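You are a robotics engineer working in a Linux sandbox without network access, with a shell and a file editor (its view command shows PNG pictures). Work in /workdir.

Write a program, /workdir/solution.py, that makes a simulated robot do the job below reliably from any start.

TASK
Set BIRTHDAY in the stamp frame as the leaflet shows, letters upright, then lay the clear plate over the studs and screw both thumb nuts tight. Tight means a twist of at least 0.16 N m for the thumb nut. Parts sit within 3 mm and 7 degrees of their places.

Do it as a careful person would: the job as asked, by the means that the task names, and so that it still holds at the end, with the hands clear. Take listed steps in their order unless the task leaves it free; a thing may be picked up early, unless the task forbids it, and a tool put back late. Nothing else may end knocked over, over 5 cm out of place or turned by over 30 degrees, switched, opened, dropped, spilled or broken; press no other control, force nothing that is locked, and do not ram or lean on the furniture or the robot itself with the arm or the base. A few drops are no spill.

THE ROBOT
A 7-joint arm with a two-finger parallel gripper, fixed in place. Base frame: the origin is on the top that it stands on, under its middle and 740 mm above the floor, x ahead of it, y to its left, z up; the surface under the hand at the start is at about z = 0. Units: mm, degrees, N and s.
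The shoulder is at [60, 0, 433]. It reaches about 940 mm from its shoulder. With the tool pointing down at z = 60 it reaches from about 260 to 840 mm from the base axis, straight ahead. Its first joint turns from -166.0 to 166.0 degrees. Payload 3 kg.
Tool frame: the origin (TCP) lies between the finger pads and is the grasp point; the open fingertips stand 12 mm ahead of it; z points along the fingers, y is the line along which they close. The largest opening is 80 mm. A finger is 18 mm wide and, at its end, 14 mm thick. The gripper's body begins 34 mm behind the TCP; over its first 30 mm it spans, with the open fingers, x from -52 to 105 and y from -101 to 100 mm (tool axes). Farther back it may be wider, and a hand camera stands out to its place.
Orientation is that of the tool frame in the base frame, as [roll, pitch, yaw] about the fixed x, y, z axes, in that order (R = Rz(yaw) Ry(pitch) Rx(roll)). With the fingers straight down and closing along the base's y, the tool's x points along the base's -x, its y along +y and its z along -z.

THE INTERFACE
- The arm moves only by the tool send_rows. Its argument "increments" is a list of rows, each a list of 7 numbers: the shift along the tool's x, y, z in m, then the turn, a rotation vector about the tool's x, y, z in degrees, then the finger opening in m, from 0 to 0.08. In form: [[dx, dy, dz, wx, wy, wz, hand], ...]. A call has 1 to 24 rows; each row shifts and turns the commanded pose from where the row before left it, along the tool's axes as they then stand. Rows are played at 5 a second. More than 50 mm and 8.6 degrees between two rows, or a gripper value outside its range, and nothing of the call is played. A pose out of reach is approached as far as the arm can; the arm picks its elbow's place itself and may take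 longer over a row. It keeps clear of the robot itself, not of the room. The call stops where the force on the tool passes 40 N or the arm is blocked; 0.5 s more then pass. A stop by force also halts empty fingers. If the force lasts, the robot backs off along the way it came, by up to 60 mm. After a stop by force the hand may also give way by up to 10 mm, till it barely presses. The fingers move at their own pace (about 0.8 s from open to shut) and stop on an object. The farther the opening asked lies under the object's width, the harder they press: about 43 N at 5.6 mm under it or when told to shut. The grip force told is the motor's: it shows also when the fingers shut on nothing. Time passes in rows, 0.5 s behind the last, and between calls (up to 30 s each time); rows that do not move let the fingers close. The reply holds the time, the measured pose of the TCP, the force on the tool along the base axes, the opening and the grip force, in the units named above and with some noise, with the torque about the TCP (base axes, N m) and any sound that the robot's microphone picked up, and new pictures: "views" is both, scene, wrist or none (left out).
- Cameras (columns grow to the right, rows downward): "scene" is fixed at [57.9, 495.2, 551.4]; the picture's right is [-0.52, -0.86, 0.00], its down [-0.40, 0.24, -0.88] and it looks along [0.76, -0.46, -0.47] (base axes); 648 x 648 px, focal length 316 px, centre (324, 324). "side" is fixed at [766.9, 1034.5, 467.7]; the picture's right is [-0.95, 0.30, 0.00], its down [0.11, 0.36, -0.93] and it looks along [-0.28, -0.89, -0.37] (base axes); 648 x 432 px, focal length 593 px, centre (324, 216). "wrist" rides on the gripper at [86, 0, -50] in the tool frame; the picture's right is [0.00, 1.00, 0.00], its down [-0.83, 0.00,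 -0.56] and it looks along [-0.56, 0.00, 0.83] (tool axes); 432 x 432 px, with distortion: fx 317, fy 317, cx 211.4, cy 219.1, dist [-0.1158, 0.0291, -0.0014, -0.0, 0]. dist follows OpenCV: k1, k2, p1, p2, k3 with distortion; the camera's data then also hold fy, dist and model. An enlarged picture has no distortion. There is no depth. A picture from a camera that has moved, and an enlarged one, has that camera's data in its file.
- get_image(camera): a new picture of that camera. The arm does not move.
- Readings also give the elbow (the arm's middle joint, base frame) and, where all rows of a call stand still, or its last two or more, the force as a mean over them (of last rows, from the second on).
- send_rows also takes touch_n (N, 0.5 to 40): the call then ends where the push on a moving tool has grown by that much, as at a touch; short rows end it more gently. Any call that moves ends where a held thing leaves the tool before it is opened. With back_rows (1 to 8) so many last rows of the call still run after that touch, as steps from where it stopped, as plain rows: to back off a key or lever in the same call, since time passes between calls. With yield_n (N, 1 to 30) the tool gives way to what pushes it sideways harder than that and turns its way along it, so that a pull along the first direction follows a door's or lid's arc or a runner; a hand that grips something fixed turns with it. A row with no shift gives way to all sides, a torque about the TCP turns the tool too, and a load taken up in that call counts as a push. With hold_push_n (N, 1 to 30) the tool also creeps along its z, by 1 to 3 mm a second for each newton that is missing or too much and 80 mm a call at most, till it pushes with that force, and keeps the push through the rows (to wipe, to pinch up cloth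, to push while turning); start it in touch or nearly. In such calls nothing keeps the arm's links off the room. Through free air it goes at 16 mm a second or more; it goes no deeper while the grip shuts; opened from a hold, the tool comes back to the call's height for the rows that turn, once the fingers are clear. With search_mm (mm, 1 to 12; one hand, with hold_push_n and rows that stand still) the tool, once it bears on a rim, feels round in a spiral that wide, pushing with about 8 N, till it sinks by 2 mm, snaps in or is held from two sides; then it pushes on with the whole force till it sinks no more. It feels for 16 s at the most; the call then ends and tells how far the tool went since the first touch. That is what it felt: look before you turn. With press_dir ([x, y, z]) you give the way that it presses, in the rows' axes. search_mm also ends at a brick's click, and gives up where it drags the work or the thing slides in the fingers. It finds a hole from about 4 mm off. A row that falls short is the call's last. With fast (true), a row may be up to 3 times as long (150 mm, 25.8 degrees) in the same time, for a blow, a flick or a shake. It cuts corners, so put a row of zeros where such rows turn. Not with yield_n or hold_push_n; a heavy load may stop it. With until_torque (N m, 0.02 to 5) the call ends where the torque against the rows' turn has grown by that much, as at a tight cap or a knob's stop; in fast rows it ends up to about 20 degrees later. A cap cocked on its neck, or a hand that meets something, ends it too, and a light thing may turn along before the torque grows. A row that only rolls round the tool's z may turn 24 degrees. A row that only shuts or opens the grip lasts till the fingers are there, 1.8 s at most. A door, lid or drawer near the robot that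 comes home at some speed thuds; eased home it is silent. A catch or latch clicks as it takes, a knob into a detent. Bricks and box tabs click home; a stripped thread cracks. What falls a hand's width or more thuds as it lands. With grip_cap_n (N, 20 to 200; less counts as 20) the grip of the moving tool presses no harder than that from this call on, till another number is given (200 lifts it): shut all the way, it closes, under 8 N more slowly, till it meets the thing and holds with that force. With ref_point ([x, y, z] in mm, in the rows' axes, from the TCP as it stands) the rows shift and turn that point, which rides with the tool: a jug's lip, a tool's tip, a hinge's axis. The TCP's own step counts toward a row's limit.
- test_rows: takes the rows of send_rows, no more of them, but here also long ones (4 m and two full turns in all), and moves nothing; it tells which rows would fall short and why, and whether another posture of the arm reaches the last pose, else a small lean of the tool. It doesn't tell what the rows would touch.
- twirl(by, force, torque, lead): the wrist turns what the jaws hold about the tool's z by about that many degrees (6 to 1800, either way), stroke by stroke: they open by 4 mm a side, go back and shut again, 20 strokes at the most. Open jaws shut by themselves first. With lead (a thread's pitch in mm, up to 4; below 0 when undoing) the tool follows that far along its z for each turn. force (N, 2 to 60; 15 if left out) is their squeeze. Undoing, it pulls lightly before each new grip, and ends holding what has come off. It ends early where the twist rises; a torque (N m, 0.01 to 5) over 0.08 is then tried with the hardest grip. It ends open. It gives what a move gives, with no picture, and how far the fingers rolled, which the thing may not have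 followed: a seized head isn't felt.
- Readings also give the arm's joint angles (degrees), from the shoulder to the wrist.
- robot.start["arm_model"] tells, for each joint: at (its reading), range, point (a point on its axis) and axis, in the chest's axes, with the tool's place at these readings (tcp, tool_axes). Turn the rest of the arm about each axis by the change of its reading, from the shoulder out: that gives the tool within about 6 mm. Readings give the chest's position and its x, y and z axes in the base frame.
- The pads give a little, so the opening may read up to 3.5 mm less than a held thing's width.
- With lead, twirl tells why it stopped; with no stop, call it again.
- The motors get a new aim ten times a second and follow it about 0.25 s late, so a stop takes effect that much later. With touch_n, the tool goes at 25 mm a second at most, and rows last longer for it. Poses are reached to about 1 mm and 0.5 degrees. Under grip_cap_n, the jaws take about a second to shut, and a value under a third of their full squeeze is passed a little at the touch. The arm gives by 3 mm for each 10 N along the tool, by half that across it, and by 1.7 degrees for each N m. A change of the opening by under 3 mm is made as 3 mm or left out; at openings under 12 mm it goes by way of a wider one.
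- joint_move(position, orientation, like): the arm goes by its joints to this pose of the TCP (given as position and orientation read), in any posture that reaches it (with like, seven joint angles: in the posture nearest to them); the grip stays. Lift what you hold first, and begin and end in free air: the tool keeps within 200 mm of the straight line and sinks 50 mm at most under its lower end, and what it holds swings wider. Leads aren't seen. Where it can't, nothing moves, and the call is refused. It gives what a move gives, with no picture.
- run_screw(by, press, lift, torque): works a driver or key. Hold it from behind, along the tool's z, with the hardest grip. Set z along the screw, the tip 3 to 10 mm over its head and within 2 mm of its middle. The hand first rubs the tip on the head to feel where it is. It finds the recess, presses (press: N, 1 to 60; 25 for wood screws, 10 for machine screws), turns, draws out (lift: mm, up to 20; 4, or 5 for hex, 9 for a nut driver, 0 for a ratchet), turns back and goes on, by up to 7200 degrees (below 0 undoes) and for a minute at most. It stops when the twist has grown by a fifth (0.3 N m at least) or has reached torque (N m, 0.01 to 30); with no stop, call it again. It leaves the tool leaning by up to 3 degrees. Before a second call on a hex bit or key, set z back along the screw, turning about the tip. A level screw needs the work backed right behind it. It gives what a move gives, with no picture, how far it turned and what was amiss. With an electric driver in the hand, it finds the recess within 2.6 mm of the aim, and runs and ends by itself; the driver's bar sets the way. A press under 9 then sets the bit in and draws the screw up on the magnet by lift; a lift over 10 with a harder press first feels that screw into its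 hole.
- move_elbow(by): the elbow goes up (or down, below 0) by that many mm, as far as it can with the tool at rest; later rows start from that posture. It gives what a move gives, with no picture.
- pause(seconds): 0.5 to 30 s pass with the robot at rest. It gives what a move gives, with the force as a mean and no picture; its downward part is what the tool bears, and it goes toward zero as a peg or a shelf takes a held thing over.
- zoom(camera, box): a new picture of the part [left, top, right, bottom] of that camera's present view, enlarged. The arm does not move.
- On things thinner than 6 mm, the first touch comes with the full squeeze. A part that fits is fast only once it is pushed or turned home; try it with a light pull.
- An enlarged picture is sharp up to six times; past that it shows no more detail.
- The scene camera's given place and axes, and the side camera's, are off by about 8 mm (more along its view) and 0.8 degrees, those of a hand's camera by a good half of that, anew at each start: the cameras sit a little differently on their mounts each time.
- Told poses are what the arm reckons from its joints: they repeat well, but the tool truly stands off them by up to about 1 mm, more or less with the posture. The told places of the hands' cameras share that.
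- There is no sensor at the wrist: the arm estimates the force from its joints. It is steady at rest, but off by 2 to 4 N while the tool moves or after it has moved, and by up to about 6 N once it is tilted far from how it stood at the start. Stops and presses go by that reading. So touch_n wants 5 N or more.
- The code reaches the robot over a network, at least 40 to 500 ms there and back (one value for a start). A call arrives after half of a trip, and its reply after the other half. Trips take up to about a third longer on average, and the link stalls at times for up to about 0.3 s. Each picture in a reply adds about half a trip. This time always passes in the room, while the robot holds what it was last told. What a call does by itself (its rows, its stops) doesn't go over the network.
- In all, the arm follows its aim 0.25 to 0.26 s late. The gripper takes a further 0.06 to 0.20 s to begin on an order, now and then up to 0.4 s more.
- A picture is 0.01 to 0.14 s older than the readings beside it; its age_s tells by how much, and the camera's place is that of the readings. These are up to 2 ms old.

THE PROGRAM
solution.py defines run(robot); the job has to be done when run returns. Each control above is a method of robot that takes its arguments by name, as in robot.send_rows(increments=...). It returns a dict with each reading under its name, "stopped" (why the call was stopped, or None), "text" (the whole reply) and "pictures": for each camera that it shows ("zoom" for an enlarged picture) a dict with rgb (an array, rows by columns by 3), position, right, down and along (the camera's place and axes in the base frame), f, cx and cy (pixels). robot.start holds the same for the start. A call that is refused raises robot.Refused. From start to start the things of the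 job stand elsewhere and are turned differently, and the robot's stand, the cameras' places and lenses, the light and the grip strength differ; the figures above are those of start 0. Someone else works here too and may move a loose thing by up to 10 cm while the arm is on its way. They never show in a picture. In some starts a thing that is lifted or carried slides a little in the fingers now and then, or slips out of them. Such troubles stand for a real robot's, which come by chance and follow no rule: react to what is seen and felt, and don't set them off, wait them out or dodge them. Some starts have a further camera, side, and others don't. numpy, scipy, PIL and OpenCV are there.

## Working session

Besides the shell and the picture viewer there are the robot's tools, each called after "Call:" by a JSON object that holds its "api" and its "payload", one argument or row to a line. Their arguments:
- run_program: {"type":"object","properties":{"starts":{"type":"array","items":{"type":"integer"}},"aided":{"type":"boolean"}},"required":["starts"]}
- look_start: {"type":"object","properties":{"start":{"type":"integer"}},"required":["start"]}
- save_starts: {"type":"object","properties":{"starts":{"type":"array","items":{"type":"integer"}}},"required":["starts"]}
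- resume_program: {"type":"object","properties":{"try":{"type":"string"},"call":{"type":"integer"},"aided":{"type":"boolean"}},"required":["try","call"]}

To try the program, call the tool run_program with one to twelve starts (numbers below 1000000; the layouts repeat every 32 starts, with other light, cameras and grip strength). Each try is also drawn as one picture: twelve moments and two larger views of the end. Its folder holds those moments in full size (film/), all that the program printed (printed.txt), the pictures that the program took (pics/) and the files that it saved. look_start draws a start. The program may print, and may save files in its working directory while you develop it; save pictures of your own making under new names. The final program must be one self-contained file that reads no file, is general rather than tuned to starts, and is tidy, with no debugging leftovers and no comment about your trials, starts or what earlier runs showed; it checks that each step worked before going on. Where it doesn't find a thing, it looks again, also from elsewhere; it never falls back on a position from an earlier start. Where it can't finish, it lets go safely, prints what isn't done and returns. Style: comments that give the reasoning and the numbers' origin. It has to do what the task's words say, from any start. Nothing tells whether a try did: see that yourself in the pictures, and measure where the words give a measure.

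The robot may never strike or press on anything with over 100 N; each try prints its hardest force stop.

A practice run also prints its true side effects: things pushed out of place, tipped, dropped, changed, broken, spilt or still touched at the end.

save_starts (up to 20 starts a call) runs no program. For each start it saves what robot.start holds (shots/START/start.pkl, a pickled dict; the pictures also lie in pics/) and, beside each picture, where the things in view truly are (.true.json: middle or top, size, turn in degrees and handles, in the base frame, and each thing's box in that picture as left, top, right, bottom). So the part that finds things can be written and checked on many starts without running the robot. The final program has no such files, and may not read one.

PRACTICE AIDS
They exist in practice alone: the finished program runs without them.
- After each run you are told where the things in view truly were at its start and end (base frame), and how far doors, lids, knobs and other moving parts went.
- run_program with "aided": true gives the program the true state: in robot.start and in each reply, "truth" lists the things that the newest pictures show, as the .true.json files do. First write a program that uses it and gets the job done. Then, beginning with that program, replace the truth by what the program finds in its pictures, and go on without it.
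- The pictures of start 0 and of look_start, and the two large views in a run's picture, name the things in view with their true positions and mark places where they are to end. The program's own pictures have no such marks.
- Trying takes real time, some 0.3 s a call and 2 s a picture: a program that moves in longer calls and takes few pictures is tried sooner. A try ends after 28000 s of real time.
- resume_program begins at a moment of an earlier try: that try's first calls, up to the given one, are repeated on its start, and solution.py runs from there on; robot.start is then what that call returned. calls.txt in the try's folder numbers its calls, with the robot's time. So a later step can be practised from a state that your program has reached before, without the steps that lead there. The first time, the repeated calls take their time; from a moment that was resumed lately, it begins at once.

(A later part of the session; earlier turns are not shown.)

```bash
cd /workdir && cat src/i_plan.py src/j_handle.py
```

```text
# ---------------------------------------------------------------- choosing grasps
# A place is a part's pose with a cost, and the angle that it is to be turned there, clockwise.
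# A stance is the hand's pose and opening for one place.
Place = collections.namedtuple('Place', 'cost T span', defaults=[0])
Stance = collections.namedtuple('Stance', 'cost place tool opening')
Move = collections.namedtuple('Move', 'cost grasp start end')


def worst(measure, tools, *arguments):
    """The highest of the measure's answers for these poses, or None if one of them is None."""
    answers = list(itertools.takewhile(lambda answer: answer is not None, (measure(T, *arguments) for T in tools)))
    return max(answers) if len(answers) == len(tools) else None


def as_it_lies(part, T, at):
    """The places at that point of the table in which the part is tilted as it is at T."""
    return [Place(0, part.standing(rot('z', yaw) @ T[:3, :3], at)) for yaw in range(0, 360, 30)]


class Planner:
    """Finds the cheapest grasp for taking a part from one place to another. A cost of 1 stands
    for a lean of 40 degrees, or for 3 mm of clearance where 5 are wanted."""

    def __init__(self, room, part, grasps=None):
        self.room, self.part, self.but = room, part, (part.name,)
        self.grasps = grasps or part.grasps
        self.known = {}

    def strain(self, tool):
        """The cost of a pose for the arm, or None where it can't be had."""
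        # Leaning by more than 53 degrees, the hand's body would be on the table.
        if tool[2, 2] > -0.6:
            return None
        spare = min(reserve(tool), reserve(shifted(tool, self.part.hover * UP)))
        roll = lean_and_roll(tool)[1]
        margin = min(roll - ROLL_RANGE[0], ROLL_RANGE[1] - roll)
        if spare < 0 or margin < 0:
            return None
        # A grasp that failed counts twice, and once against all that close the same way.
        failures = sum(1 + (norm((T - tool)[:3, 3]) < 5 and norm(turn_between(T, tool)) < 15) for T in self.part.failed
                       if norm((T - tool)[:3, 3]) < 25 and abs(T[:3, 1] @ tool[:3, 1]) > 0.94)
        # Leaning with the wrist straight or bent back, the forearm may spin round to its stop.
        lean = tilt_of(tool) * (1 if nominal_joints(tool)[5] > 10 else 1.6)
        return lean / 40 + max(15 - spare, 0) / 20 + max(20 - margin, 0) / 40 + failures

    def crowding(self, tool, width):
        """The cost of what stands round the hand and the opening that goes with it, or None."""
        best = None
        for play, cost in ((6, 0.0), (3, 0.6)):
            opening = width + 2 * play
            # The fingertips may come close to what is under them, but want room at their sides.
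            clear = self.room.clearance(shifted(tool, 3 * UP), opening, self.but)
            if clear < 0.5 or min(self.room.clearance(tool, gap, self.but) for gap in (opening, width)) < 0.7:
                continue
            cost += max(5 - clear, 0) / 2
            if best is None or cost < best[0]:
                best = cost, opening
            if cost < 0.6:
                break
        return best

    def options(self, places):
        """For each grasp, its stances at these places by the arm's cost alone, cheapest first."""
        key = id(places)
            table = {}
            for place in places:
                turned = np.array([place.T @ flat(0, 0, 0, -a) for a in np.arange(0, place.span + 1, 22.5)])
                for k, grip in enumerate(self.grasps):
                    tools = turned @ grip.tool
                    strain = worst(self.strain, tools)
                    if strain is not None:
                        table.setdefault(k, []).append((place.cost + strain, place, tools))
            self.known[key] = places, {k: sorted(rows, key=lambda r: r[0]) for k, rows in table.items()}, {}
        return self.known[key][1:]

    def stance(self, k, places):
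        table, stances = self.options(places)
        if k not in stances:
            best = None
            for cost, place, tools in table.get(k, ()):
                if best and cost >= best.cost:
                    break
                crowding = worst(self.crowding, tools, self.grasps[k].width)
                if crowding and (best is None or cost + crowding[0] < best.cost):
                    best = Stance(cost + crowding[0], place, tools[0], crowding[1])
            stances[k] = best
        return stances[k]

    def cheapest(self, sources, targets):
        starts, ends = self.options(sources)[0], self.options(targets)[0]
        grasps, best = self.grasps, None
        for least, k in sorted((grasps[k].cost + starts[k][0][0] + ends[k][0][0], k) for k in starts if k in ends):
            if best and least >= best.cost:
                break
            start = self.stance(k, sources)
            end = start and self.stance(k, targets)
            if end and (best is None or grasps[k].cost + start.cost + end.cost < best.cost):
                best = Move(grasps[k].cost + start.cost + end.cost, grasps[k], start, end)
        return best

    def stages(self, at):
        """The ways to stand the part at that point of the table, and the ways to lay it there.
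        Each is a list of places that come to the same."""
        part = self.part

        def ways(tips, yaws):
            stages = [[Place(abs(angle - angles[0]) / 30, part.standing(
                rot('z', azimuth(at) + yaw) @ rot(axis, angle) @ rot('z', turn), at)) for angle in angles for turn in part.turns]
                for axis, *angles in tips for yaw in yaws]
            return [stage for stage in stages if self.room.distance(part.outline(stage[0].T), ('table', part.name)).min() > 12]

        return ways(part.stands, range(0, 360 // len(part.turns), 30)), ways(part.lies, range(0, 360, 90))

    def plan(self, goals, spot):
        """The next move or None, and whether it ends at a goal. If the part is upset, or no one grasp
        suits both ends, it first goes to the table at `spot()`."""
        direct = None if self.part.upset else self.cheapest(self.here, goals)
        if direct and direct.cost < 4.5:
            return direct, True
        cost, first = self.staged(goals, spot())
        # A second grasp takes time and is one more chance for a slip.
        return (direct, True) if direct and direct.cost < cost + 1 else (first, False)

    def staged(self, goals, at):
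        """The cost of the way over that point of the table, and its first move or None."""
        part = self.part
        upright, lying = self.stages(at)
        cost, first = self.by_way_of(upright, goals)
        if first and first.start.cost < 3:
            return cost, first
        # Where it is hemmed in or far off, it is safer just to get it out, though that leaves it
        # lying or takes a rough grasp.
        ways = [(0, cost, first), (0, *self.by_way_of(lying, sum(upright[::2], [])))]
        if part.paint:
            move = Planner(self.room, part, part.rough_grasps()).cheapest(self.here[:1], as_it_lies(part, part.T, at))
            ways.append((1.5, move and move.cost + 3, move))
        return min(((extra + move.start.cost, cost, move) for extra, cost, move in ways if move),
                   key=lambda way: way[0], default=(0, np.inf, None))[1:]

    def here(self):
        return [Place(0, self.part.T @ flat(0, 0, 0, turn)) for turn in self.part.turns]

    def by_way_of(self, stages, goals):
        ways = []
        for stage in stages:
            first = self.cheapest(self.here, stage)
            second = first and self.cheapest(stage, goals)
            if second:
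                ways.append((first.cost + second.cost, first))
        return min(ways, key=lambda way: way[0], default=(np.inf, None))

    def slide(self):
        """The hand's poses for sliding the plate, with the shut fingertips on it, to where there is
        room for a finger on each side; or None."""
        plate, room, but = self.part, self.room, ('table', self.part.name)
        outline, level = plate.outline(plate.T), flat(*plate.last, yaw_of(plate.T))
        fingers = apply(level, [[(x + dx, y, 0) for dx in (-11, 0, 11) for y in (-35, -26, -17, 17, 26, 35)] for x in range(-45, 46, 10)])
        # It may graze what it touches now, but not run into it.
        least = max(min(room.distance(outline, but).min(), 1) - 0.7, -2.5)
        # The shortest ways are searched in steps of 4 mm along its own sides.
        grid = 4 * level[:3, :2]
        ways, seen = collections.deque([[(0, 0)]]), {(0, 0)}
        while ways and len(ways[0]) < 70:
            way = ways.popleft()
            shifts = np.array(way) @ grid.T
            if len(way) > 3 and any(room.distance(points + shifts[-1], but).min() > 0 for points in fingers):
                for pitch, turn in itertools.product((0, -15, 15), (90, 270, 0, 180)):
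                    axes = hand(yaw_of(level) + turn, pitch)
                    poses = [pose(plate.last + shift + 3 * UP - axes @ (0, 0, 12), axes) for shift in shifts]
                    if worst(self.strain, poses[::-4]) is not None and all(room.clearance(T, 0, but) > 1 for T in poses[::2]):
                        return poses
                continue
            for step in sorted(itertools.product((-1, 0, 1), repeat=2), key=norm):
                cell = tuple(np.add(way[-1], step))
                if cell not in seen and room.distance(outline + grid @ cell, but).min() >= least:
                    ways.append(way + [cell])
                seen.add(cell)
        return None


# ---------------------------------------------------------------- picking up and putting down
def holds(arm, grip):
    """The pads give, so that the opening reads up to 3.5 mm less than the width. No part of a peg or
    a nut is thinner than 9 mm."""
    return arm.gap > (9 if grip.rough else grip.width) - 4


def pick(bench, part, move):
    """Grips the part and lifts it a little."""
    arm, start, width = bench.arm, move.start, move.grasp.width
    part.failed.append(start.tool)  # till it has worked
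    bench.travel(shifted(start.tool, part.hover * UP), start.opening)
    # Someone may have moved it while the arm was on its way.
    bench.put(part, bench.confirm(part))
    if part.T is None:
        raise Trouble('the %s is not where it was' % part.name)
    T = min((part.T @ flat(0, 0, 0, turn) for turn in part.turns), key=lambda T: norm(turn_between(T, start.place.T)))
    dbg('   seen off', T[:3, 3] - start.place.T[:3, 3], turn_between(start.place.T, T))
    if norm(T[:3, 3] - start.place.T[:3, 3]) > 5 or norm(turn_between(T, start.place.T)) > 8:
        raise Trouble('the %s has moved' % part.name)
    tool = T @ move.grasp.tool
    # From 22 mm up the fingertips still clear the part.
    if not arm.trim(shifted(tool, 22 * UP), 0.4):
        raise Trouble('the hand met something over the ' + part.name)
    depth = arm.T[2, 3] - tool[2, 3]
    short = depth - arm.feel_down(depth, 8, (depth - 2, depth))
    if short > 3:
        bench.put(part, None)
        raise Trouble('the fingers met something %.0f mm short of the %s' % (short, part.name))
    arm.grip(0, grip_cap_n=part.squeeze)
    bench.put(part, None)
    if not holds(arm, move.grasp) or arm.gap > width + 2:
        arm.grip(start.opening)
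        raise Trouble('the fingers closed to %.1f mm on the %s' % (arm.gap, part.name))
    # Closing, the pads centre the part and square it; the rest stays as it was seen.
    nominal = inv(move.grasp.tool)
    off = inv(arm.T) @ T @ move.grasp.tool
    part.held = pose(off[:3, 3] * (1, 0, 1), rot('y', turn_between(np.eye(4), off)[1])) @ nominal
    part.grip, bench.load = move.grasp, part
    dbg('   gripped', part.name, 'off', off[:3, 3], turn_between(np.eye(4), off), 'gap', arm.gap)
    if not arm.rise(15):
        raise Trouble('the %s did not come up: %s' % (part.name, arm.stop))
    part.failed.clear()


def has_slid(bench):
    """Looks how the part sits in the fingers now, and notes it."""
    arm, part = bench.arm, bench.load
    if not holds(arm, part.grip):
        raise Trouble('the %s has left the fingers' % part.name)
    if part is bench.frame or part.grip.rough:
        return False    # it finds its place by feel
    view = arm.zoom(apply(arm.T @ part.held, part.points), 9)
    held, met = part.fit_held(view, arm.T, part.held) if view else (part.held, 0.0)
    middle = apply(part.held, part.bodies[0].mean(0))
    shift, ray = apply(held, part.bodies[0].mean(0)) - middle, unit(middle - CAMERA)
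    pivot = turn_between(np.eye(4), held @ inv(part.held))[1]
    # The picture is good to 0.3 mm across its ray and 1.5 mm along it, and to a degree or two.
    slid = met > 0.6 and (abs(np.cross(ray, shift)[1]) > 1.1 or abs(shift @ ray) > 4 or abs(pivot) > part.steady)
    dbg('   held', part.name, 'across %.2f y %.2f ray %.2f pivot %.1f met %.2f' % (np.cross(ray, shift)[1], shift[1], shift @ ray, pivot, met), 'SLID' if slid else '')
    keep('held%d' % arm.robot.n, (part.name, view and plain(view), arm.T, part.held, held, arm.gap))
    if slid:
        part.held = shifted(held, -np.clip(shift @ ray, -1.2, 1.2) * ray - (0, shift[1], 0))
    # The pads centre the part, so what shows beside their middle is the camera's own error.
    if met > 0.75 and abs(shift[1]) < 1.8:
        arm.mount = shifted(arm.mount, -shift[1] * arm.camera[1, :3])
    return slid


def stance_as_held(bench, places):
    part = bench.load
    return Planner(bench.room, part, [part.grip._replace(tool=inv(part.held))]).stance(0, places)


def carry(bench, end, places, height):
    """Brings the held part over its place. If it slides on the way, the stance is chosen anew."""
    for _ in range(4):
        bench.travel(shifted(end.place.T @ inv(bench.load.held), height * UP))
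        if not has_slid(bench):
            return end
        end = stance_as_held(bench, places)
        if end is None:
            break
    raise Trouble('the %s has slid too far in the fingers' % bench.load.name)


def let_go(bench, opening):
    arm, part = bench.arm, bench.load
    part.last = apply(arm.T @ part.held, part.middle)
    arm.grip(opening)
    bench.load = None


def put_down(bench, end):
    """Sets the held part on the table."""
    arm, part = bench.arm, bench.load
    bench.travel(shifted(end.place.T @ inv(part.held), 45 * UP))
    has_slid(bench)
    tool = end.place.T @ inv(part.held)
    if not arm.straight(shifted(tool, 8 * UP), 12, 1):
        raise Trouble('the %s met something on its way down' % part.name)
    arm.feel_down(arm.T[2, 3] - tool[2, 3] + 0.7, 6, (0, 10))
    let_go(bench, end.opening)
    # A part that was or is upset, or may have turned, has to be looked at anew.
    bench.put(part, None if part.upset or part.grip.rough or tilt_of(end.place.T) > 1 else end.place.T)
    arm.rise(30)


def drag(bench, part, poses):
    """Slides the hemmed-in plate into the open, with the shut fingertips pressed on its top."""
    arm = bench.arm
    dbg('DRAG', part.name, poses[0][:3, 3], (poses[-1] - poses[0])[:3, 3], len(poses))
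    bench.travel(shifted(poses[0], 25 * UP), 0)
    bench.put(part, None)
    part.failed.clear()
    arm.feel_down(arm.T[2, 3] - part.last[2] - 8, 6, (22, 99))
    if not arm.stop:
        raise Trouble('the fingertips did not meet the ' + part.name)
    for leg in np.array_split(poses[1:], len(poses) // 20 + 1):
        if not arm.play([at_height(T, arm.aim[2, 3]) for T in leg], hold_push_n=6):
            break
        arm.aim = at_height(arm.aim, arm.T[2, 3])
    part.last += (arm.T - poses[0])[:3, 3] * (1, 1, 0)
    arm.rise(40)


def fetch(bench, part, goals):
    """Gets the part into the fingers with a grasp that suits one of the goals. Returns the stance there."""
    for _ in range(8):
        bench.find(part)
        planner = Planner(bench.room, part)
        move, final = planner.plan(goals, lambda: bench.free_spot(part))
        slide = part is bench.plate and (move is None or len(part.failed) >= 2) and planner.slide()
        if slide:
            drag(bench, part, slide)
            continue
        # The room's boxes are generous, and the fingers stop at a touch: so at last the part is
        # tried where they nearly fit.
        for by in (3, 6, 9):
            move = move or Planner(bench.room.shrunk(by), part).staged(goals, bench.free_spot(part))[1]
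        if move is None:
            bench.put(part, None)   # it may have been seen wrongly
            raise Trouble('the %s cannot be gripped where it is' % part.name)
        dbg('MOVE', part.name, 'final' if final else 'stage', 'cost %.1f' % move.cost, 'width', move.grasp.width, 'ROUGH' * move.grasp.rough,
            'tool in part', move.grasp.tool[:3, 3], 'lean %d %d' % (tilt_of(move.start.tool), tilt_of(move.end.tool)),
            'start %.1f end %.1f place %.1f' % (move.start.cost, move.end.cost, move.end.place.cost), 'cpu %d' % _time.process_time())
        pick(bench, part, move)
        if final:
            return move.end
        put_down(bench, move.end)
    raise Trouble('the %s did not stay as it was put down' % part.name)


def recover(bench):
    """Frees the hand after a mishap: what it still holds goes to a free place on the table."""
    arm, part = bench.arm, bench.load
    if part and not holds(arm, part.grip):
        part.last = np.array([*arm.T[:2, 3], 15.0])
        bench.load = part = None
    if not part:
        arm.grip(max(arm.opening, arm.gap + 6 * (arm.opening == 0)))
    arm.rise(max(100 - arm.T[2, 3], 10))
    if part:
        at = bench.free_spot(part)
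        upright, lying = Planner(bench.room, part).stages(at)
        end = stance_as_held(bench, sum(upright, [])) or stance_as_held(bench, sum(lying, [])) \
            or stance_as_held(bench, as_it_lies(part, arm.T @ part.held, at))
        if end is None:
            raise Trouble('the %s cannot be put down as it is held' % part.name)
        put_down(bench, end)


def insist(bench, step, *arguments):
    """Tries a step again after a mishap, from what is then seen."""
    for attempt in range(8):
        try:
            if attempt:
                recover(bench)
            return step(bench, *arguments)
        except Trouble as trouble:
            dbg('TROUBLE', trouble)
            last = trouble
    raise last
```

```bash
cd /workdir && cat src/k_steps.py src/l_turn.py src/m_run.py src/dev.py
```

```text
# ---------------------------------------------------------------- the pegs
# Places to try round the aim, nearest first, along and across the camera's way. The camera judges
# across it better.
FEELS = ((0, 0), (0.8, 0), (-0.8, 0), (0, 0.7), (0, -0.7), (1.5, 0), (-1.5, 0), (0.9, 0.8), (-0.9, -0.8),
         (0.9, -0.8), (-0.9, 0.8))


def measure_frame(bench, x, half=35.0):
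    """The frame's pose as seen from here, `half` mm either way from the point x along it. It has
    0.5 mm of play in its holder, and the arm's own error changes with its posture."""
    arm, T = bench.arm, bench.frame.T
    view = arm.zoom(apply(T, [(x - half, 0, 0), (x + half, 0, 0)]), 26)
    if view is None:
        return T
    if bench.load not in (None, bench.plate):
        view.hidden |= view.outline(apply(arm.T @ bench.load.held, bench.load.points * 1.08))
    fitted, met = refit_frame(view, T, bench.filled, bench.started, LEVEL)
    shift = apply(fitted, (x, 0, 0)) - apply(T, (x, 0, 0))
    dbg('   frame at', x, shift @ T[:3, :3], '%.2f met %.2f' % (yaw_of(inv(T) @ fitted), met))
    if met < 0.5 or norm(shift) > 3:
        return T
    # A short piece of it doesn't tell its turn.
    return fitted if half > 80 else shifted(T, shift)


def feel_in(bench, tool, above, enough, deep, scale=1.0):
    """Lowers the held part into a hole. `tool` is the hand's pose at the first possible touch; the
    part is in once it is `enough` mm lower, and may go `deep` mm lower. Returns how far it went."""
    arm = bench.arm
    along = unit(tool[:3, 0] * (1, 1, 0))
    for a, b in FEELS:
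        aim = shifted(tool, above * UP + scale * (a * along + b * np.cross(UP, along)))
        if not arm.trim(aim):
            raise Trouble('the %s met something on its way: %s' % (bench.load.name, arm.stop))
        before = arm.T[:3, 3] - aim[:3, 3]
        arm.feel_down(arm.T[2, 3] - tool[2, 3] + deep, 7, (0, above + 3))
        depth = tool[2, 3] - arm.T[2, 3]
        dbg('   feel', (a, b), 'before', before, 'after', (arm.T[:3, 3] - aim[:3, 3])[:2], 'depth %.1f' % depth, arm.reply['wrist_force'])
        if not holds(arm, bench.load.grip):
            raise Trouble('the %s has left the fingers' % bench.load.name)
        if depth > enough:
            return depth
        arm.rise(above + depth)
    raise Trouble('the %s does not go in' % bench.load.name)


def height_over(view, T, seat):
    """How far a part that is seen at T stands over its seat, or None if it isn't on the seat's axis.

    Its seen size tells that, and so does the point where the camera's ray to it passes the axis.
    Each may be 2.5 mm off; their mean is good to 2."""
    if T is None:
        return None
    ray = T[:3, 3] - view.eye
    if unit(ray)[2] < -0.96:
        return None     # within 16 degrees of the axis, the ray doesn't tell
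    nearest = view.eye + ray * ((seat[:3, 3] - view.eye)[:2] @ ray[:2]) / (ray[:2] @ ray[:2])
    dbg('   height', nearest - seat[:3, 3], 'free', T[:3, 3] - seat[:3, 3])
    if norm((nearest - seat[:3, 3])[:2]) > 3 or norm(nearest - T[:3, 3]) > 8:
        return None
    return (nearest[2] + T[2, 3]) / 2 - seat[2, 3]


def looks(bench, point, distance=170):
    """Gives the caller a turn to look from where the hand is, and then from three other sides:
    glare bleaches a part from one side only."""
    yield
    for attempt in range(3):
        bench.travel(bench.viewpoint(point, distance, attempt))
        yield


def peg_height(bench, k):
    """How far the peg stands over its seat; None if it isn't upright in its socket."""
    seat = socket(bench.frame.T, k)
    for _ in looks(bench, seat[:3, 3]):
        view = bench.arm.zoom(seat[:3, 3] + 4 * UP, 24)
        T = view and read_letter(view, WORD[k], seat[:3, 3], 14)
        height = height_over(view, T, seat)
        if height is not None and abs(wrap(yaw_of(T) - yaw_of(seat))) < 12:
            return height
    return None


def peg_is_seated(bench, k):
    height = peg_height(bench, k)
    return height is not None and height < 3.2


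def peg_places(frame, k):
    """Where the fingers would meet a neighbour, the peg is let go higher and drops the last bit."""
    return [Place(lift / 8, socket(frame, k, lift)) for lift in (0, 5, 11)]


def set_peg(bench, k):
    arm, peg = bench.arm, bench.pegs[k]
    goals = peg_places(bench.frame.T, k)
    end = carry(bench, fetch(bench, peg, goals), goals, 40)
    frame = measure_frame(bench, SOCKET_X[k])
    # The tip is 33 mm under the top; the stem's shoulder comes 1.5 mm after it.
    entry = PEG_HEIGHT - PEG_TOP
    lift = apply(inv(socket(bench.frame.T, k)), end.place.T[:3, 3])[2]
    feel_in(bench, socket(frame, k, entry) @ inv(peg.held), 2.5, 6, entry - lift)
    let_go(bench, end.opening)
    arm.rise(50)
    if not peg_is_seated(bench, k):
        raise Trouble('the %s is not seated' % peg.name)
    bench.mount(peg, socket(bench.frame.T, k))


# ---------------------------------------------------------------- the plate
def lay_plate(bench):
    arm, plate = bench.arm, bench.plate
    goals = [Place(0, bench.frame.T @ flat(0, 0, PLATE_TOP, turn)) for turn in plate.turns]
    end = carry(bench, fetch(bench, plate, goals), goals, 30)
    seat = measure_frame(bench, 0, 105) @ inv(bench.frame.T) @ end.place.T
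    entry = STUD_TOP - COLLAR_TOP
    # Its holes take the studs' tips from 2 mm off. Caught on one stud, it sinks half way.
    feel_in(bench, shifted(seat, entry * UP) @ inv(plate.held), 3, entry - 2.5, entry + 1, 2)
    let_go(bench, end.opening)
    arm.rise(70)
    for _ in looks(bench, end.place.T[:3, 3], 240):
        view = arm.zoom(apply(end.place.T, plate.points), 10)
        T, met = fit_plate([view], end.place.T, ALL, (4.0, 2.0, 1.0)) if view else (end.place.T, 0.0)
        off = apply(inv(end.place.T) @ T, [(-STUD_X, 0, 0), (STUD_X, 0, 0)]) - [(-STUD_X, 0, 0), (STUD_X, 0, 0)]
        dbg('   laid', off.ravel(), 'met %.2f' % met)
        if met > 0.5 and abs(off).max() < 3:
            return bench.mount(plate, end.place.T)
    raise Trouble('the plate does not lie flat over both studs')


# ---------------------------------------------------------------- the nuts
TRAVEL = 6.1            # from where the stud's tip takes it; the thread's pitch is 1 mm
TIGHT = 0.16            # N m, as the task asks
# Measured twists in N m at which the pads slip on a nut: for each newton of squeeze, and how much
# more it is at 110 degrees a second. 30 N thus give 0.27 N m; the thread bears 0.36.
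CLUTCH, QUICK_GAIN, NUT_SQUEEZE = 0.009, 0.03, 30


def nut_places(seat, lift, spans):
    return [Place(cost, seat @ flat(0, 0, lift, turn), span) for turn in Nut.turns for span, cost in spans]


def screwed(T, angle, room):
    """A nut's pose after that many degrees clockwise, with `room` mm left to its seat."""
    return T @ flat(0, 0, -min(angle / 360, room), -angle)


def strokes(bench, nut, seat):
    """The grasp and the stance for turning a nut on that seat, or None. Long strokes save time."""
    spans = ((90, 0.5), (135, 0.2), (180, 0))
    # Where the wrist is about straight, the forearm takes half of each roll, and has less room for it.
    straight = abs(nominal_joints(pose(seat[:3, 3], hand(0)))[5]) < 15
    places = nut_places(seat, 0, spans[:1] if straight else spans)
    return Planner(bench.room, nut, [grip for grip in nut.grasps if grip.tool[2, 2] < -0.6]).cheapest(places, places)


def start_nut(bench, nut, x):
    """Sets the nut on the stud's tip and turns it till the thread holds it."""
    arm = bench.arm
    goals = nut_places(bench.frame.T @ pose((x, 0, NUT_TOP)), TRAVEL, ((90, 0), (45, 0.7)))
    end = carry(bench, fetch(bench, nut, goals), goals, 20)
    tip = pose(apply(measure_frame(bench, x), (x, 0, STUD_TOP + 14)), end.place.T[:3, :3])
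    # The nut's boss first feels the tip's height, 5 mm beside the bore. The bore takes the tip from
    # 1.4 mm off, and the nut then sinks by 2.3 mm.
    tool = tip @ inv(nut.held)
    arm.trim(shifted(tool, 3 * UP + 5 * tool[:3, 1]), 0.5)
    arm.feel_down(8, 7, (0, 8))
    dbg('   tip felt', arm.T[2, 3] - tool[2, 3], arm.stop)
    if arm.stop:
        tool = at_height(tool, arm.T[2, 3])
    arm.rise(tool[2, 3] + 2.5 - arm.T[2, 3])
    feel_in(bench, tool, 2, 1.6, 4.5, 1.4)
    # A third of a millimetre keeps a push of 1 N on it.
    T = shifted(pose((arm.T @ nut.held)[:3, 3], tip[:3, :3]), -0.3 * UP)
    arm.play([screwed(T, a, TRAVEL) @ inv(nut.held) for a in np.arange(7.5, end.place.span + 1, 7.5)])
    let_go(bench, end.opening)
    arm.rise(50)
    return T[:2, 3]


def nut_height(bench, seat):
    """How far a nut stands over this seat; None if there is none on the stud."""
    for _ in looks(bench, seat[:3, 3]):
        view = bench.arm.zoom(seat[:3, 3] + 3 * UP, 24)
        height = view and height_over(view, upright_nut(view, seat[:3, 3] + 3 * UP, 8), seat)
        if height is not None:
            return height
    return None


def released(arm, opening):
    """Opens the fingers and returns the force that they held. The told force drifts by 4 N as the
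    arm moves, but is steady while only the fingers do."""
    arm.settle()
    held = np.array(arm.reply['wrist_force'])
    arm.grip(opening)
    arm.settle()
    return held - arm.reply['wrist_force']


def tighten_nut(bench, nut, seat, left):
    """Screws the nut down the `left` mm to its seat, stroke by stroke. Returns the last twist.

    The arm's told twist drifts by more than is asked for, so the pads serve as a clutch: when the
    nut stalls they ride up its knurls, and the opening grows by up to 1.6 mm."""
    arm = bench.arm
    way = strokes(bench, nut, seat)
    if way is None:
        raise Trouble('the hand has no room to turn the ' + nut.name)
    stance, span, drift = way.start, way.start.place.span, np.zeros(3)
    dbg('STROKES span', span, 'lean %d' % tilt_of(stance.tool), 'tool in part', way.grasp.tool[:3, 3], 'opening', stance.opening, 'cost %.1f' % stance.cost, 'cpu %d' % _time.process_time())

    def tool(angle):
        room = max(left, 0)
        return shifted(screwed(shifted(stance.place.T, room * UP), angle, room) @ way.grasp.tool, drift * angle / span)

    def take():
        if not arm.trim(tool(0), 0.5):
            raise Trouble('the hand met something at the ' + nut.name)
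        arm.grip(0, grip_cap_n=NUT_SQUEEZE)

    def turn(angles, **options):
        if not 20 < arm.gap < 25 or not arm.play([tool(a) for a in angles], **options):
            raise Trouble('the %s does not turn as it should; the opening is %.1f mm' % (nut.name, arm.gap))

    def turn_till_slip():
        least = arm.gap
        for angle in range(15, span + 1, 15):
            turn([angle])
            least = min(least, arm.gap)
            if arm.gap > least + 0.5:
                return angle
        return None

    def go_back(angle):
        force = released(arm, stance.opening)
        arm.play([tool(a) for a in range(angle, -1, -15)])
        dbg('   stroke left %.2f' % left, angle, 'open', force, 'drift', drift)
        return force

    bench.travel(shifted(stance.tool, (left + 22) * UP), stance.opening)
    slip = None
    while slip is None:
        # Two turns are to spare, in case the thread took late.
        if left < -2:
            raise Trouble('the %s does not get tight' % nut.name)
        take()
        if left > span / 360:
            turn(range(15, span + 1, 15))
        else:
            slip = turn_till_slip()
        twist = CLUTCH * arm.reply['finger_force']
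        force = go_back(slip or span)
        # The arm strays from its told way by up to 1 mm, and 7 N from the side would tip the frame
        # in its holder. So the next stroke gives way by half of the arm's 0.15 mm a newton.
        drift = np.clip(drift + 0.075 * force * (1, 1, 0), -1.5, 1.5)
        left -= span / 360
    if twist < 1.5 * TIGHT:
        # A weak grip leaves little to spare. In a quick stroke the fingers have no time to give way.
        take()
        turn(np.arange(22.5, 91, 22.5), fast=True)
        dbg('   snap', released(arm, stance.opening))
        arm.grip(stance.opening)
        twist += QUICK_GAIN
    arm.rise(50)
    return twist


def screw_nut(bench, nut, x):
    seat = bench.frame.T @ pose((x, 0, NUT_TOP))
    if x not in bench.started:
        bench.started[x] = start_nut(bench, nut, x)
    seat[:2, 3] = bench.started[x]
    height = nut_height(bench, seat)
    if height is None:
        del bench.started[x]
        bench.put(nut, None)
        raise Trouble('the %s is not on its stud' % nut.name)
    bench.put(nut, seat)
    # The height is seen to about 1 mm.
    twist = tighten_nut(bench, nut, seat, np.clip(height + 1, 0, TRAVEL - 0.3))
    height = nut_height(bench, seat)
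    if height is None or height > 3.2:
        raise Trouble('the %s is tight, but not down on the plate' % nut.name)
    bench.mount(nut, seat)
    return twist


# ---------------------------------------------------------------- turning the frame round
def slide_to_wall(arm, way, most):
    """Moves the held frame sideways till it touches its holder, and eases off."""
    arm.play([shifted(arm.aim, way * s) for s in np.arange(0.6, most, 0.6)], touch_n=6)
    dbg('   wall', arm.T[:3, 3], arm.reply['wrist_force'], bool(arm.stop))
    arm.play([shifted(arm.aim, -0.3 * way)])


def lower_into_holder(bench, seat):
    """The pocket has 0.5 mm of play on a length of 210, which is finer than the camera. So one corner
    dips in well clear of the walls and feels its way to both; then the frame is levelled about it."""
    arm, frame = bench.arm, bench.frame
    # Dipping the end that is nearer to the base leans the hand outward, which helps its reach.
    end = -np.sign(seat[:2, 0] @ (seat[:2, 3] - SHOULDER[:2]))
    side = -np.sign(seat[:2, 1] @ (seat[:2, 3] - SHOULDER[:2])) or 1
    corner = np.array(FRAME_SIZE) * (end / 2, side / 2, -1)
    along, across = end * seat[:3, 0], side * seat[:3, 1]

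    def tool(at, pitch, roll):
        axes = seat[:3, :3] @ rot('y', end * pitch) @ rot('x', -side * roll)
        return pose(at - axes @ corner, axes) @ inv(frame.held)

    # Tilted by 2.5 and 9 degrees and 5 mm deep, the frame's other edges clear the rim by 2 mm.
    at = apply(seat, corner) - 4 * along - 3 * across + (POCKET_DEPTH - 5) * UP
    if not arm.trim(tool(at + 14 * UP, 2.5, 9), 0.4) or arm.feel_down(14, 8, (7, 14)) < 11:
        raise Trouble('the frame met the rim of its holder')
    slide_to_wall(arm, along, 9)
    slide_to_wall(arm, across, 7.5)
    at = apply(arm.aim @ frame.held, corner)
    dbg('   corner', (at - apply(seat, corner)) @ seat[:3, :3])
    arm.play([tool(at, 2.5, roll) for roll in (7.5, 6, 4.5, 3, 1.5, 0)] + [tool(at, pitch, 0) for pitch in (2, 1.5, 1, 0.5, 0)],
             touch_n=12)
    arm.feel_down(8, 7, (0, 8))
    height = (arm.T @ frame.held - seat)[2, 3]
    dbg('   lowered', height, arm.reply['wrist_force'])
    if height > 2.5:
        raise Trouble('the frame stays %.0f mm over the floor of its holder' % height)


def turn_frame(bench, seat):
    """Lifts the frame out of its holder and puts it back the other way round, at `seat`."""
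    arm, frame = bench.arm, bench.frame
    goals = [Place(0, seat)]
    end = carry(bench, fetch(bench, frame, goals), goals, 35)
    lower_into_holder(bench, seat)
    let_go(bench, end.opening)
    bench.put(frame, seat)
    arm.rise(frame.hover)
    for _ in looks(bench, seat[:3, 3], 220):
        T = bench.read_frame(seat)
        if T is not None and abs((T - seat)[2, 3]) < 2 and norm((T - seat)[:3, 3]) < 4:
            return
    bench.put(frame, T)
    raise Trouble('the frame does not sit in its holder')


# ---------------------------------------------------------------- the job
def is_reversed(bench):
    return bench.frame.T[:2, 0] @ bench.home[:2, 0] < 0


def reverse_frame(bench):
    """Brings the frame's far end within reach, or puts it back as it was."""
    insist(bench, turn_frame, bench.home if is_reversed(bench) else bench.home @ flat(0, 0, 0, 180))


def set_word(bench):
    """Sets the pegs from the nearer end on, so that each has one neighbour at most. Then it reads
    them all again, since the fingers may have upset that neighbour."""
    order = sorted((range(8), range(7, -1, -1)), key=lambda ks: radius(socket(bench.frame.T, ks[0])[:3, 3]))[0]
    for _ in range(3):
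        for k in order:
            if k in bench.filled:
                continue
            places = peg_places(bench.frame.T, k)
            way = Planner(bench.room, bench.pegs[k]).cheapest(places, places)
            dbg('SOCKET', k, way and round(way.end.cost, 1))
            if len(bench.filled) >= 3 and (way is None or way.end.cost > 2.5) \
                    and radius(places[0].T[:3, 3]) > radius(bench.home[:3, 3]):
                checkpoint(bench, 'before turn')
                reverse_frame(bench)
            insist(bench, set_peg, k)
        bench.travel(bench.viewpoint(bench.frame.T[:3, 3], 220, 0))
        upset = [k for k in order if not peg_is_seated(bench, k)]
        if not upset:
            return
        for k in upset:
            bench.mount(bench.pegs[k], None)
    raise Trouble('the pegs do not stay in their sockets')


def screw_nuts(bench):
    """The nearer nut comes first: it holds the plate, should the frame have to be turned round."""
    def seat(x):
        return bench.frame.T @ pose((x, 0, NUT_TOP))

    for nut, x in zip(bench.nuts, sorted((-STUD_X, STUD_X), key=lambda x: radius(seat(x)[:3, 3]))):
        if bench.started and strokes(bench, nut, seat(x)) is None:
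            reverse_frame(bench)
            checkpoint(bench, 'turned')
        twist = insist(bench, screw_nut, nut, x)
        print('The %s is tight: the pads slipped on it at about %.2f N m.' % (nut.name, twist))
        checkpoint(bench, 'nut')
    if is_reversed(bench):
        reverse_frame(bench)


def withdraw(arm, bench):
    """Leaves the hand empty and high over the work."""
    if bench and bench.load:
        try:
            recover(bench)
        except Trouble:
            # It is set down where it is, on whatever is under it.
            arm.feel_down(arm.T[2, 3], 6)
    arm.grip(max(arm.opening, arm.gap + 8 * (arm.opening == 0)))
    arm.straight(reachable(at_height(arm.aim, max(arm.aim[2, 3], 200))), 30)


def run(robot):
    arm, bench = Arm(robot), None
    steps = [('set the word', set_word), ('lay the plate', lambda bench: insist(bench, lay_plate)),
             ('tighten both nuts', screw_nuts)]
    try:
        bench = Bench(arm, calibrate(arm, find_frame(arm)))
        bench.survey()
        while steps:
            checkpoint(bench, steps[0][0])
            steps[0][1](bench)
            steps.pop(0)
        print('%s is set, the plate is on and both nuts are tight.' % WORD)
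    except (Trouble, robot.Refused) as trouble:
        print('Not done: %s. The reason: %s.' % (', '.join(name for name, _ in steps), trouble))
    withdraw(arm, bench)


# ---- development harness
import pickle as _pickle, time as _time, traceback as _tb
np.set_printoptions(precision=2, suppress=True, linewidth=170)
_log = None
def dbg(*a):
    print(*a, file=_log, flush=True)
def _short(r):
    keys=('clock','position','orientation','wrist_force','moment','finger_gap','finger_force','joint angles','elbow','chest position','chest axes','mean force')
    ex=[l[:150] for l in r['text'].split('\n') if l.split(':')[0] not in keys and not l.startswith(('joints allow','stopped in'))]
    return f"t{r['clock']} p{r['position']} o{r['orientation']} F{r['wrist_force']} Mz{r['moment'][2]} g{r['finger_gap']}/{r['finger_force']} q{[int(q) for q in r['joint angles']]} {(r['stopped'] or '')[:110]} {ex or ''}"
class Spy:
    def __init__(s, robot): s._r=robot; s.start=robot.start; s.Refused=robot.Refused; s.n=0; s.truth={}; s.last=[]
    def __getattr__(s, name):
        def call(**k):
            r=getattr(s._r,name)(**k); s.n+=1
            if r.get('truth'):
                s.last=r['truth']
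                open('truth.txt','a').write('%d %s\n'%(s.n,'; '.join(' '.join(str(v) for k,v in t.items() if k in('name','centre','yaw','tilt')) for t in s.last)))
            for t in r.get('truth',[]): s.truth[t['name']]=t
            if 'clock' in r: dbg('   .',s.n,name[:5],len(k.get('increments',[])),{a:b for a,b in k.items() if a!='increments'} or '',_short(r))
            elif name=='test_rows': dbg('   .',s.n,name,r['text'][:300])
            else: dbg('   .',s.n,name)
            return r
        return call
def _dev(robot, f):
    global _log
    _log=open('log.txt','w'); t=_time.time()
    try: f(Spy(robot))
    except Exception:
        dbg(_tb.format_exc()); print(_tb.format_exc()[-400:])
    dbg('real time',int(_time.time()-t),'cpu',int(_time.process_time()))
def keep(name, obj):
    _pickle.dump(obj, open(name+'.pkl','wb'))
def plain(v):
    return dict(vars(v))
def _register():
    import sys,types
    m=types.ModuleType(Bench.__module__); m.__dict__.update(globals()); sys.modules[Bench.__module__]=m
def checkpoint(b,tag=''):
    _register()
    class P(_pickle.Pickler):
        def persistent_id(s,o): return 'robot' if isinstance(o,Spy) else None
    P(open('ck%d.pkl'%b.arm.robot.n,'wb')).dump(b); dbg('CHECKPOINT',b.arm.robot.n,tag)
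def restore(robot,f):
    class U(_pickle.Unpickler):
        def persistent_load(s,p): return robot
        def find_class(s,m,n): return globals()[n] if n in globals() and m.split('.')[0] not in('numpy','scipy','collections') else super().find_class(m,n)
    b=U(open('/workdir/runs/'+f,'rb')).load(); robot.n=int(f.split('ck')[-1][:-4]); return b
def auto_restore(robot):
    r=robot._r.pause(seconds=0.5)
    c=[(l.split()[0],) for l in open('/workdir/resume.txt') if abs(float(l.split()[1])-r['clock'])<5]
    f=min(c,key=lambda f: norm(restore(robot,f[0]).arm.T[:3,3]-r['position']))[0]
    b=restore(robot,f); robot.n+=1; b.arm.note(r); dbg('RESTORED',f); return b
```

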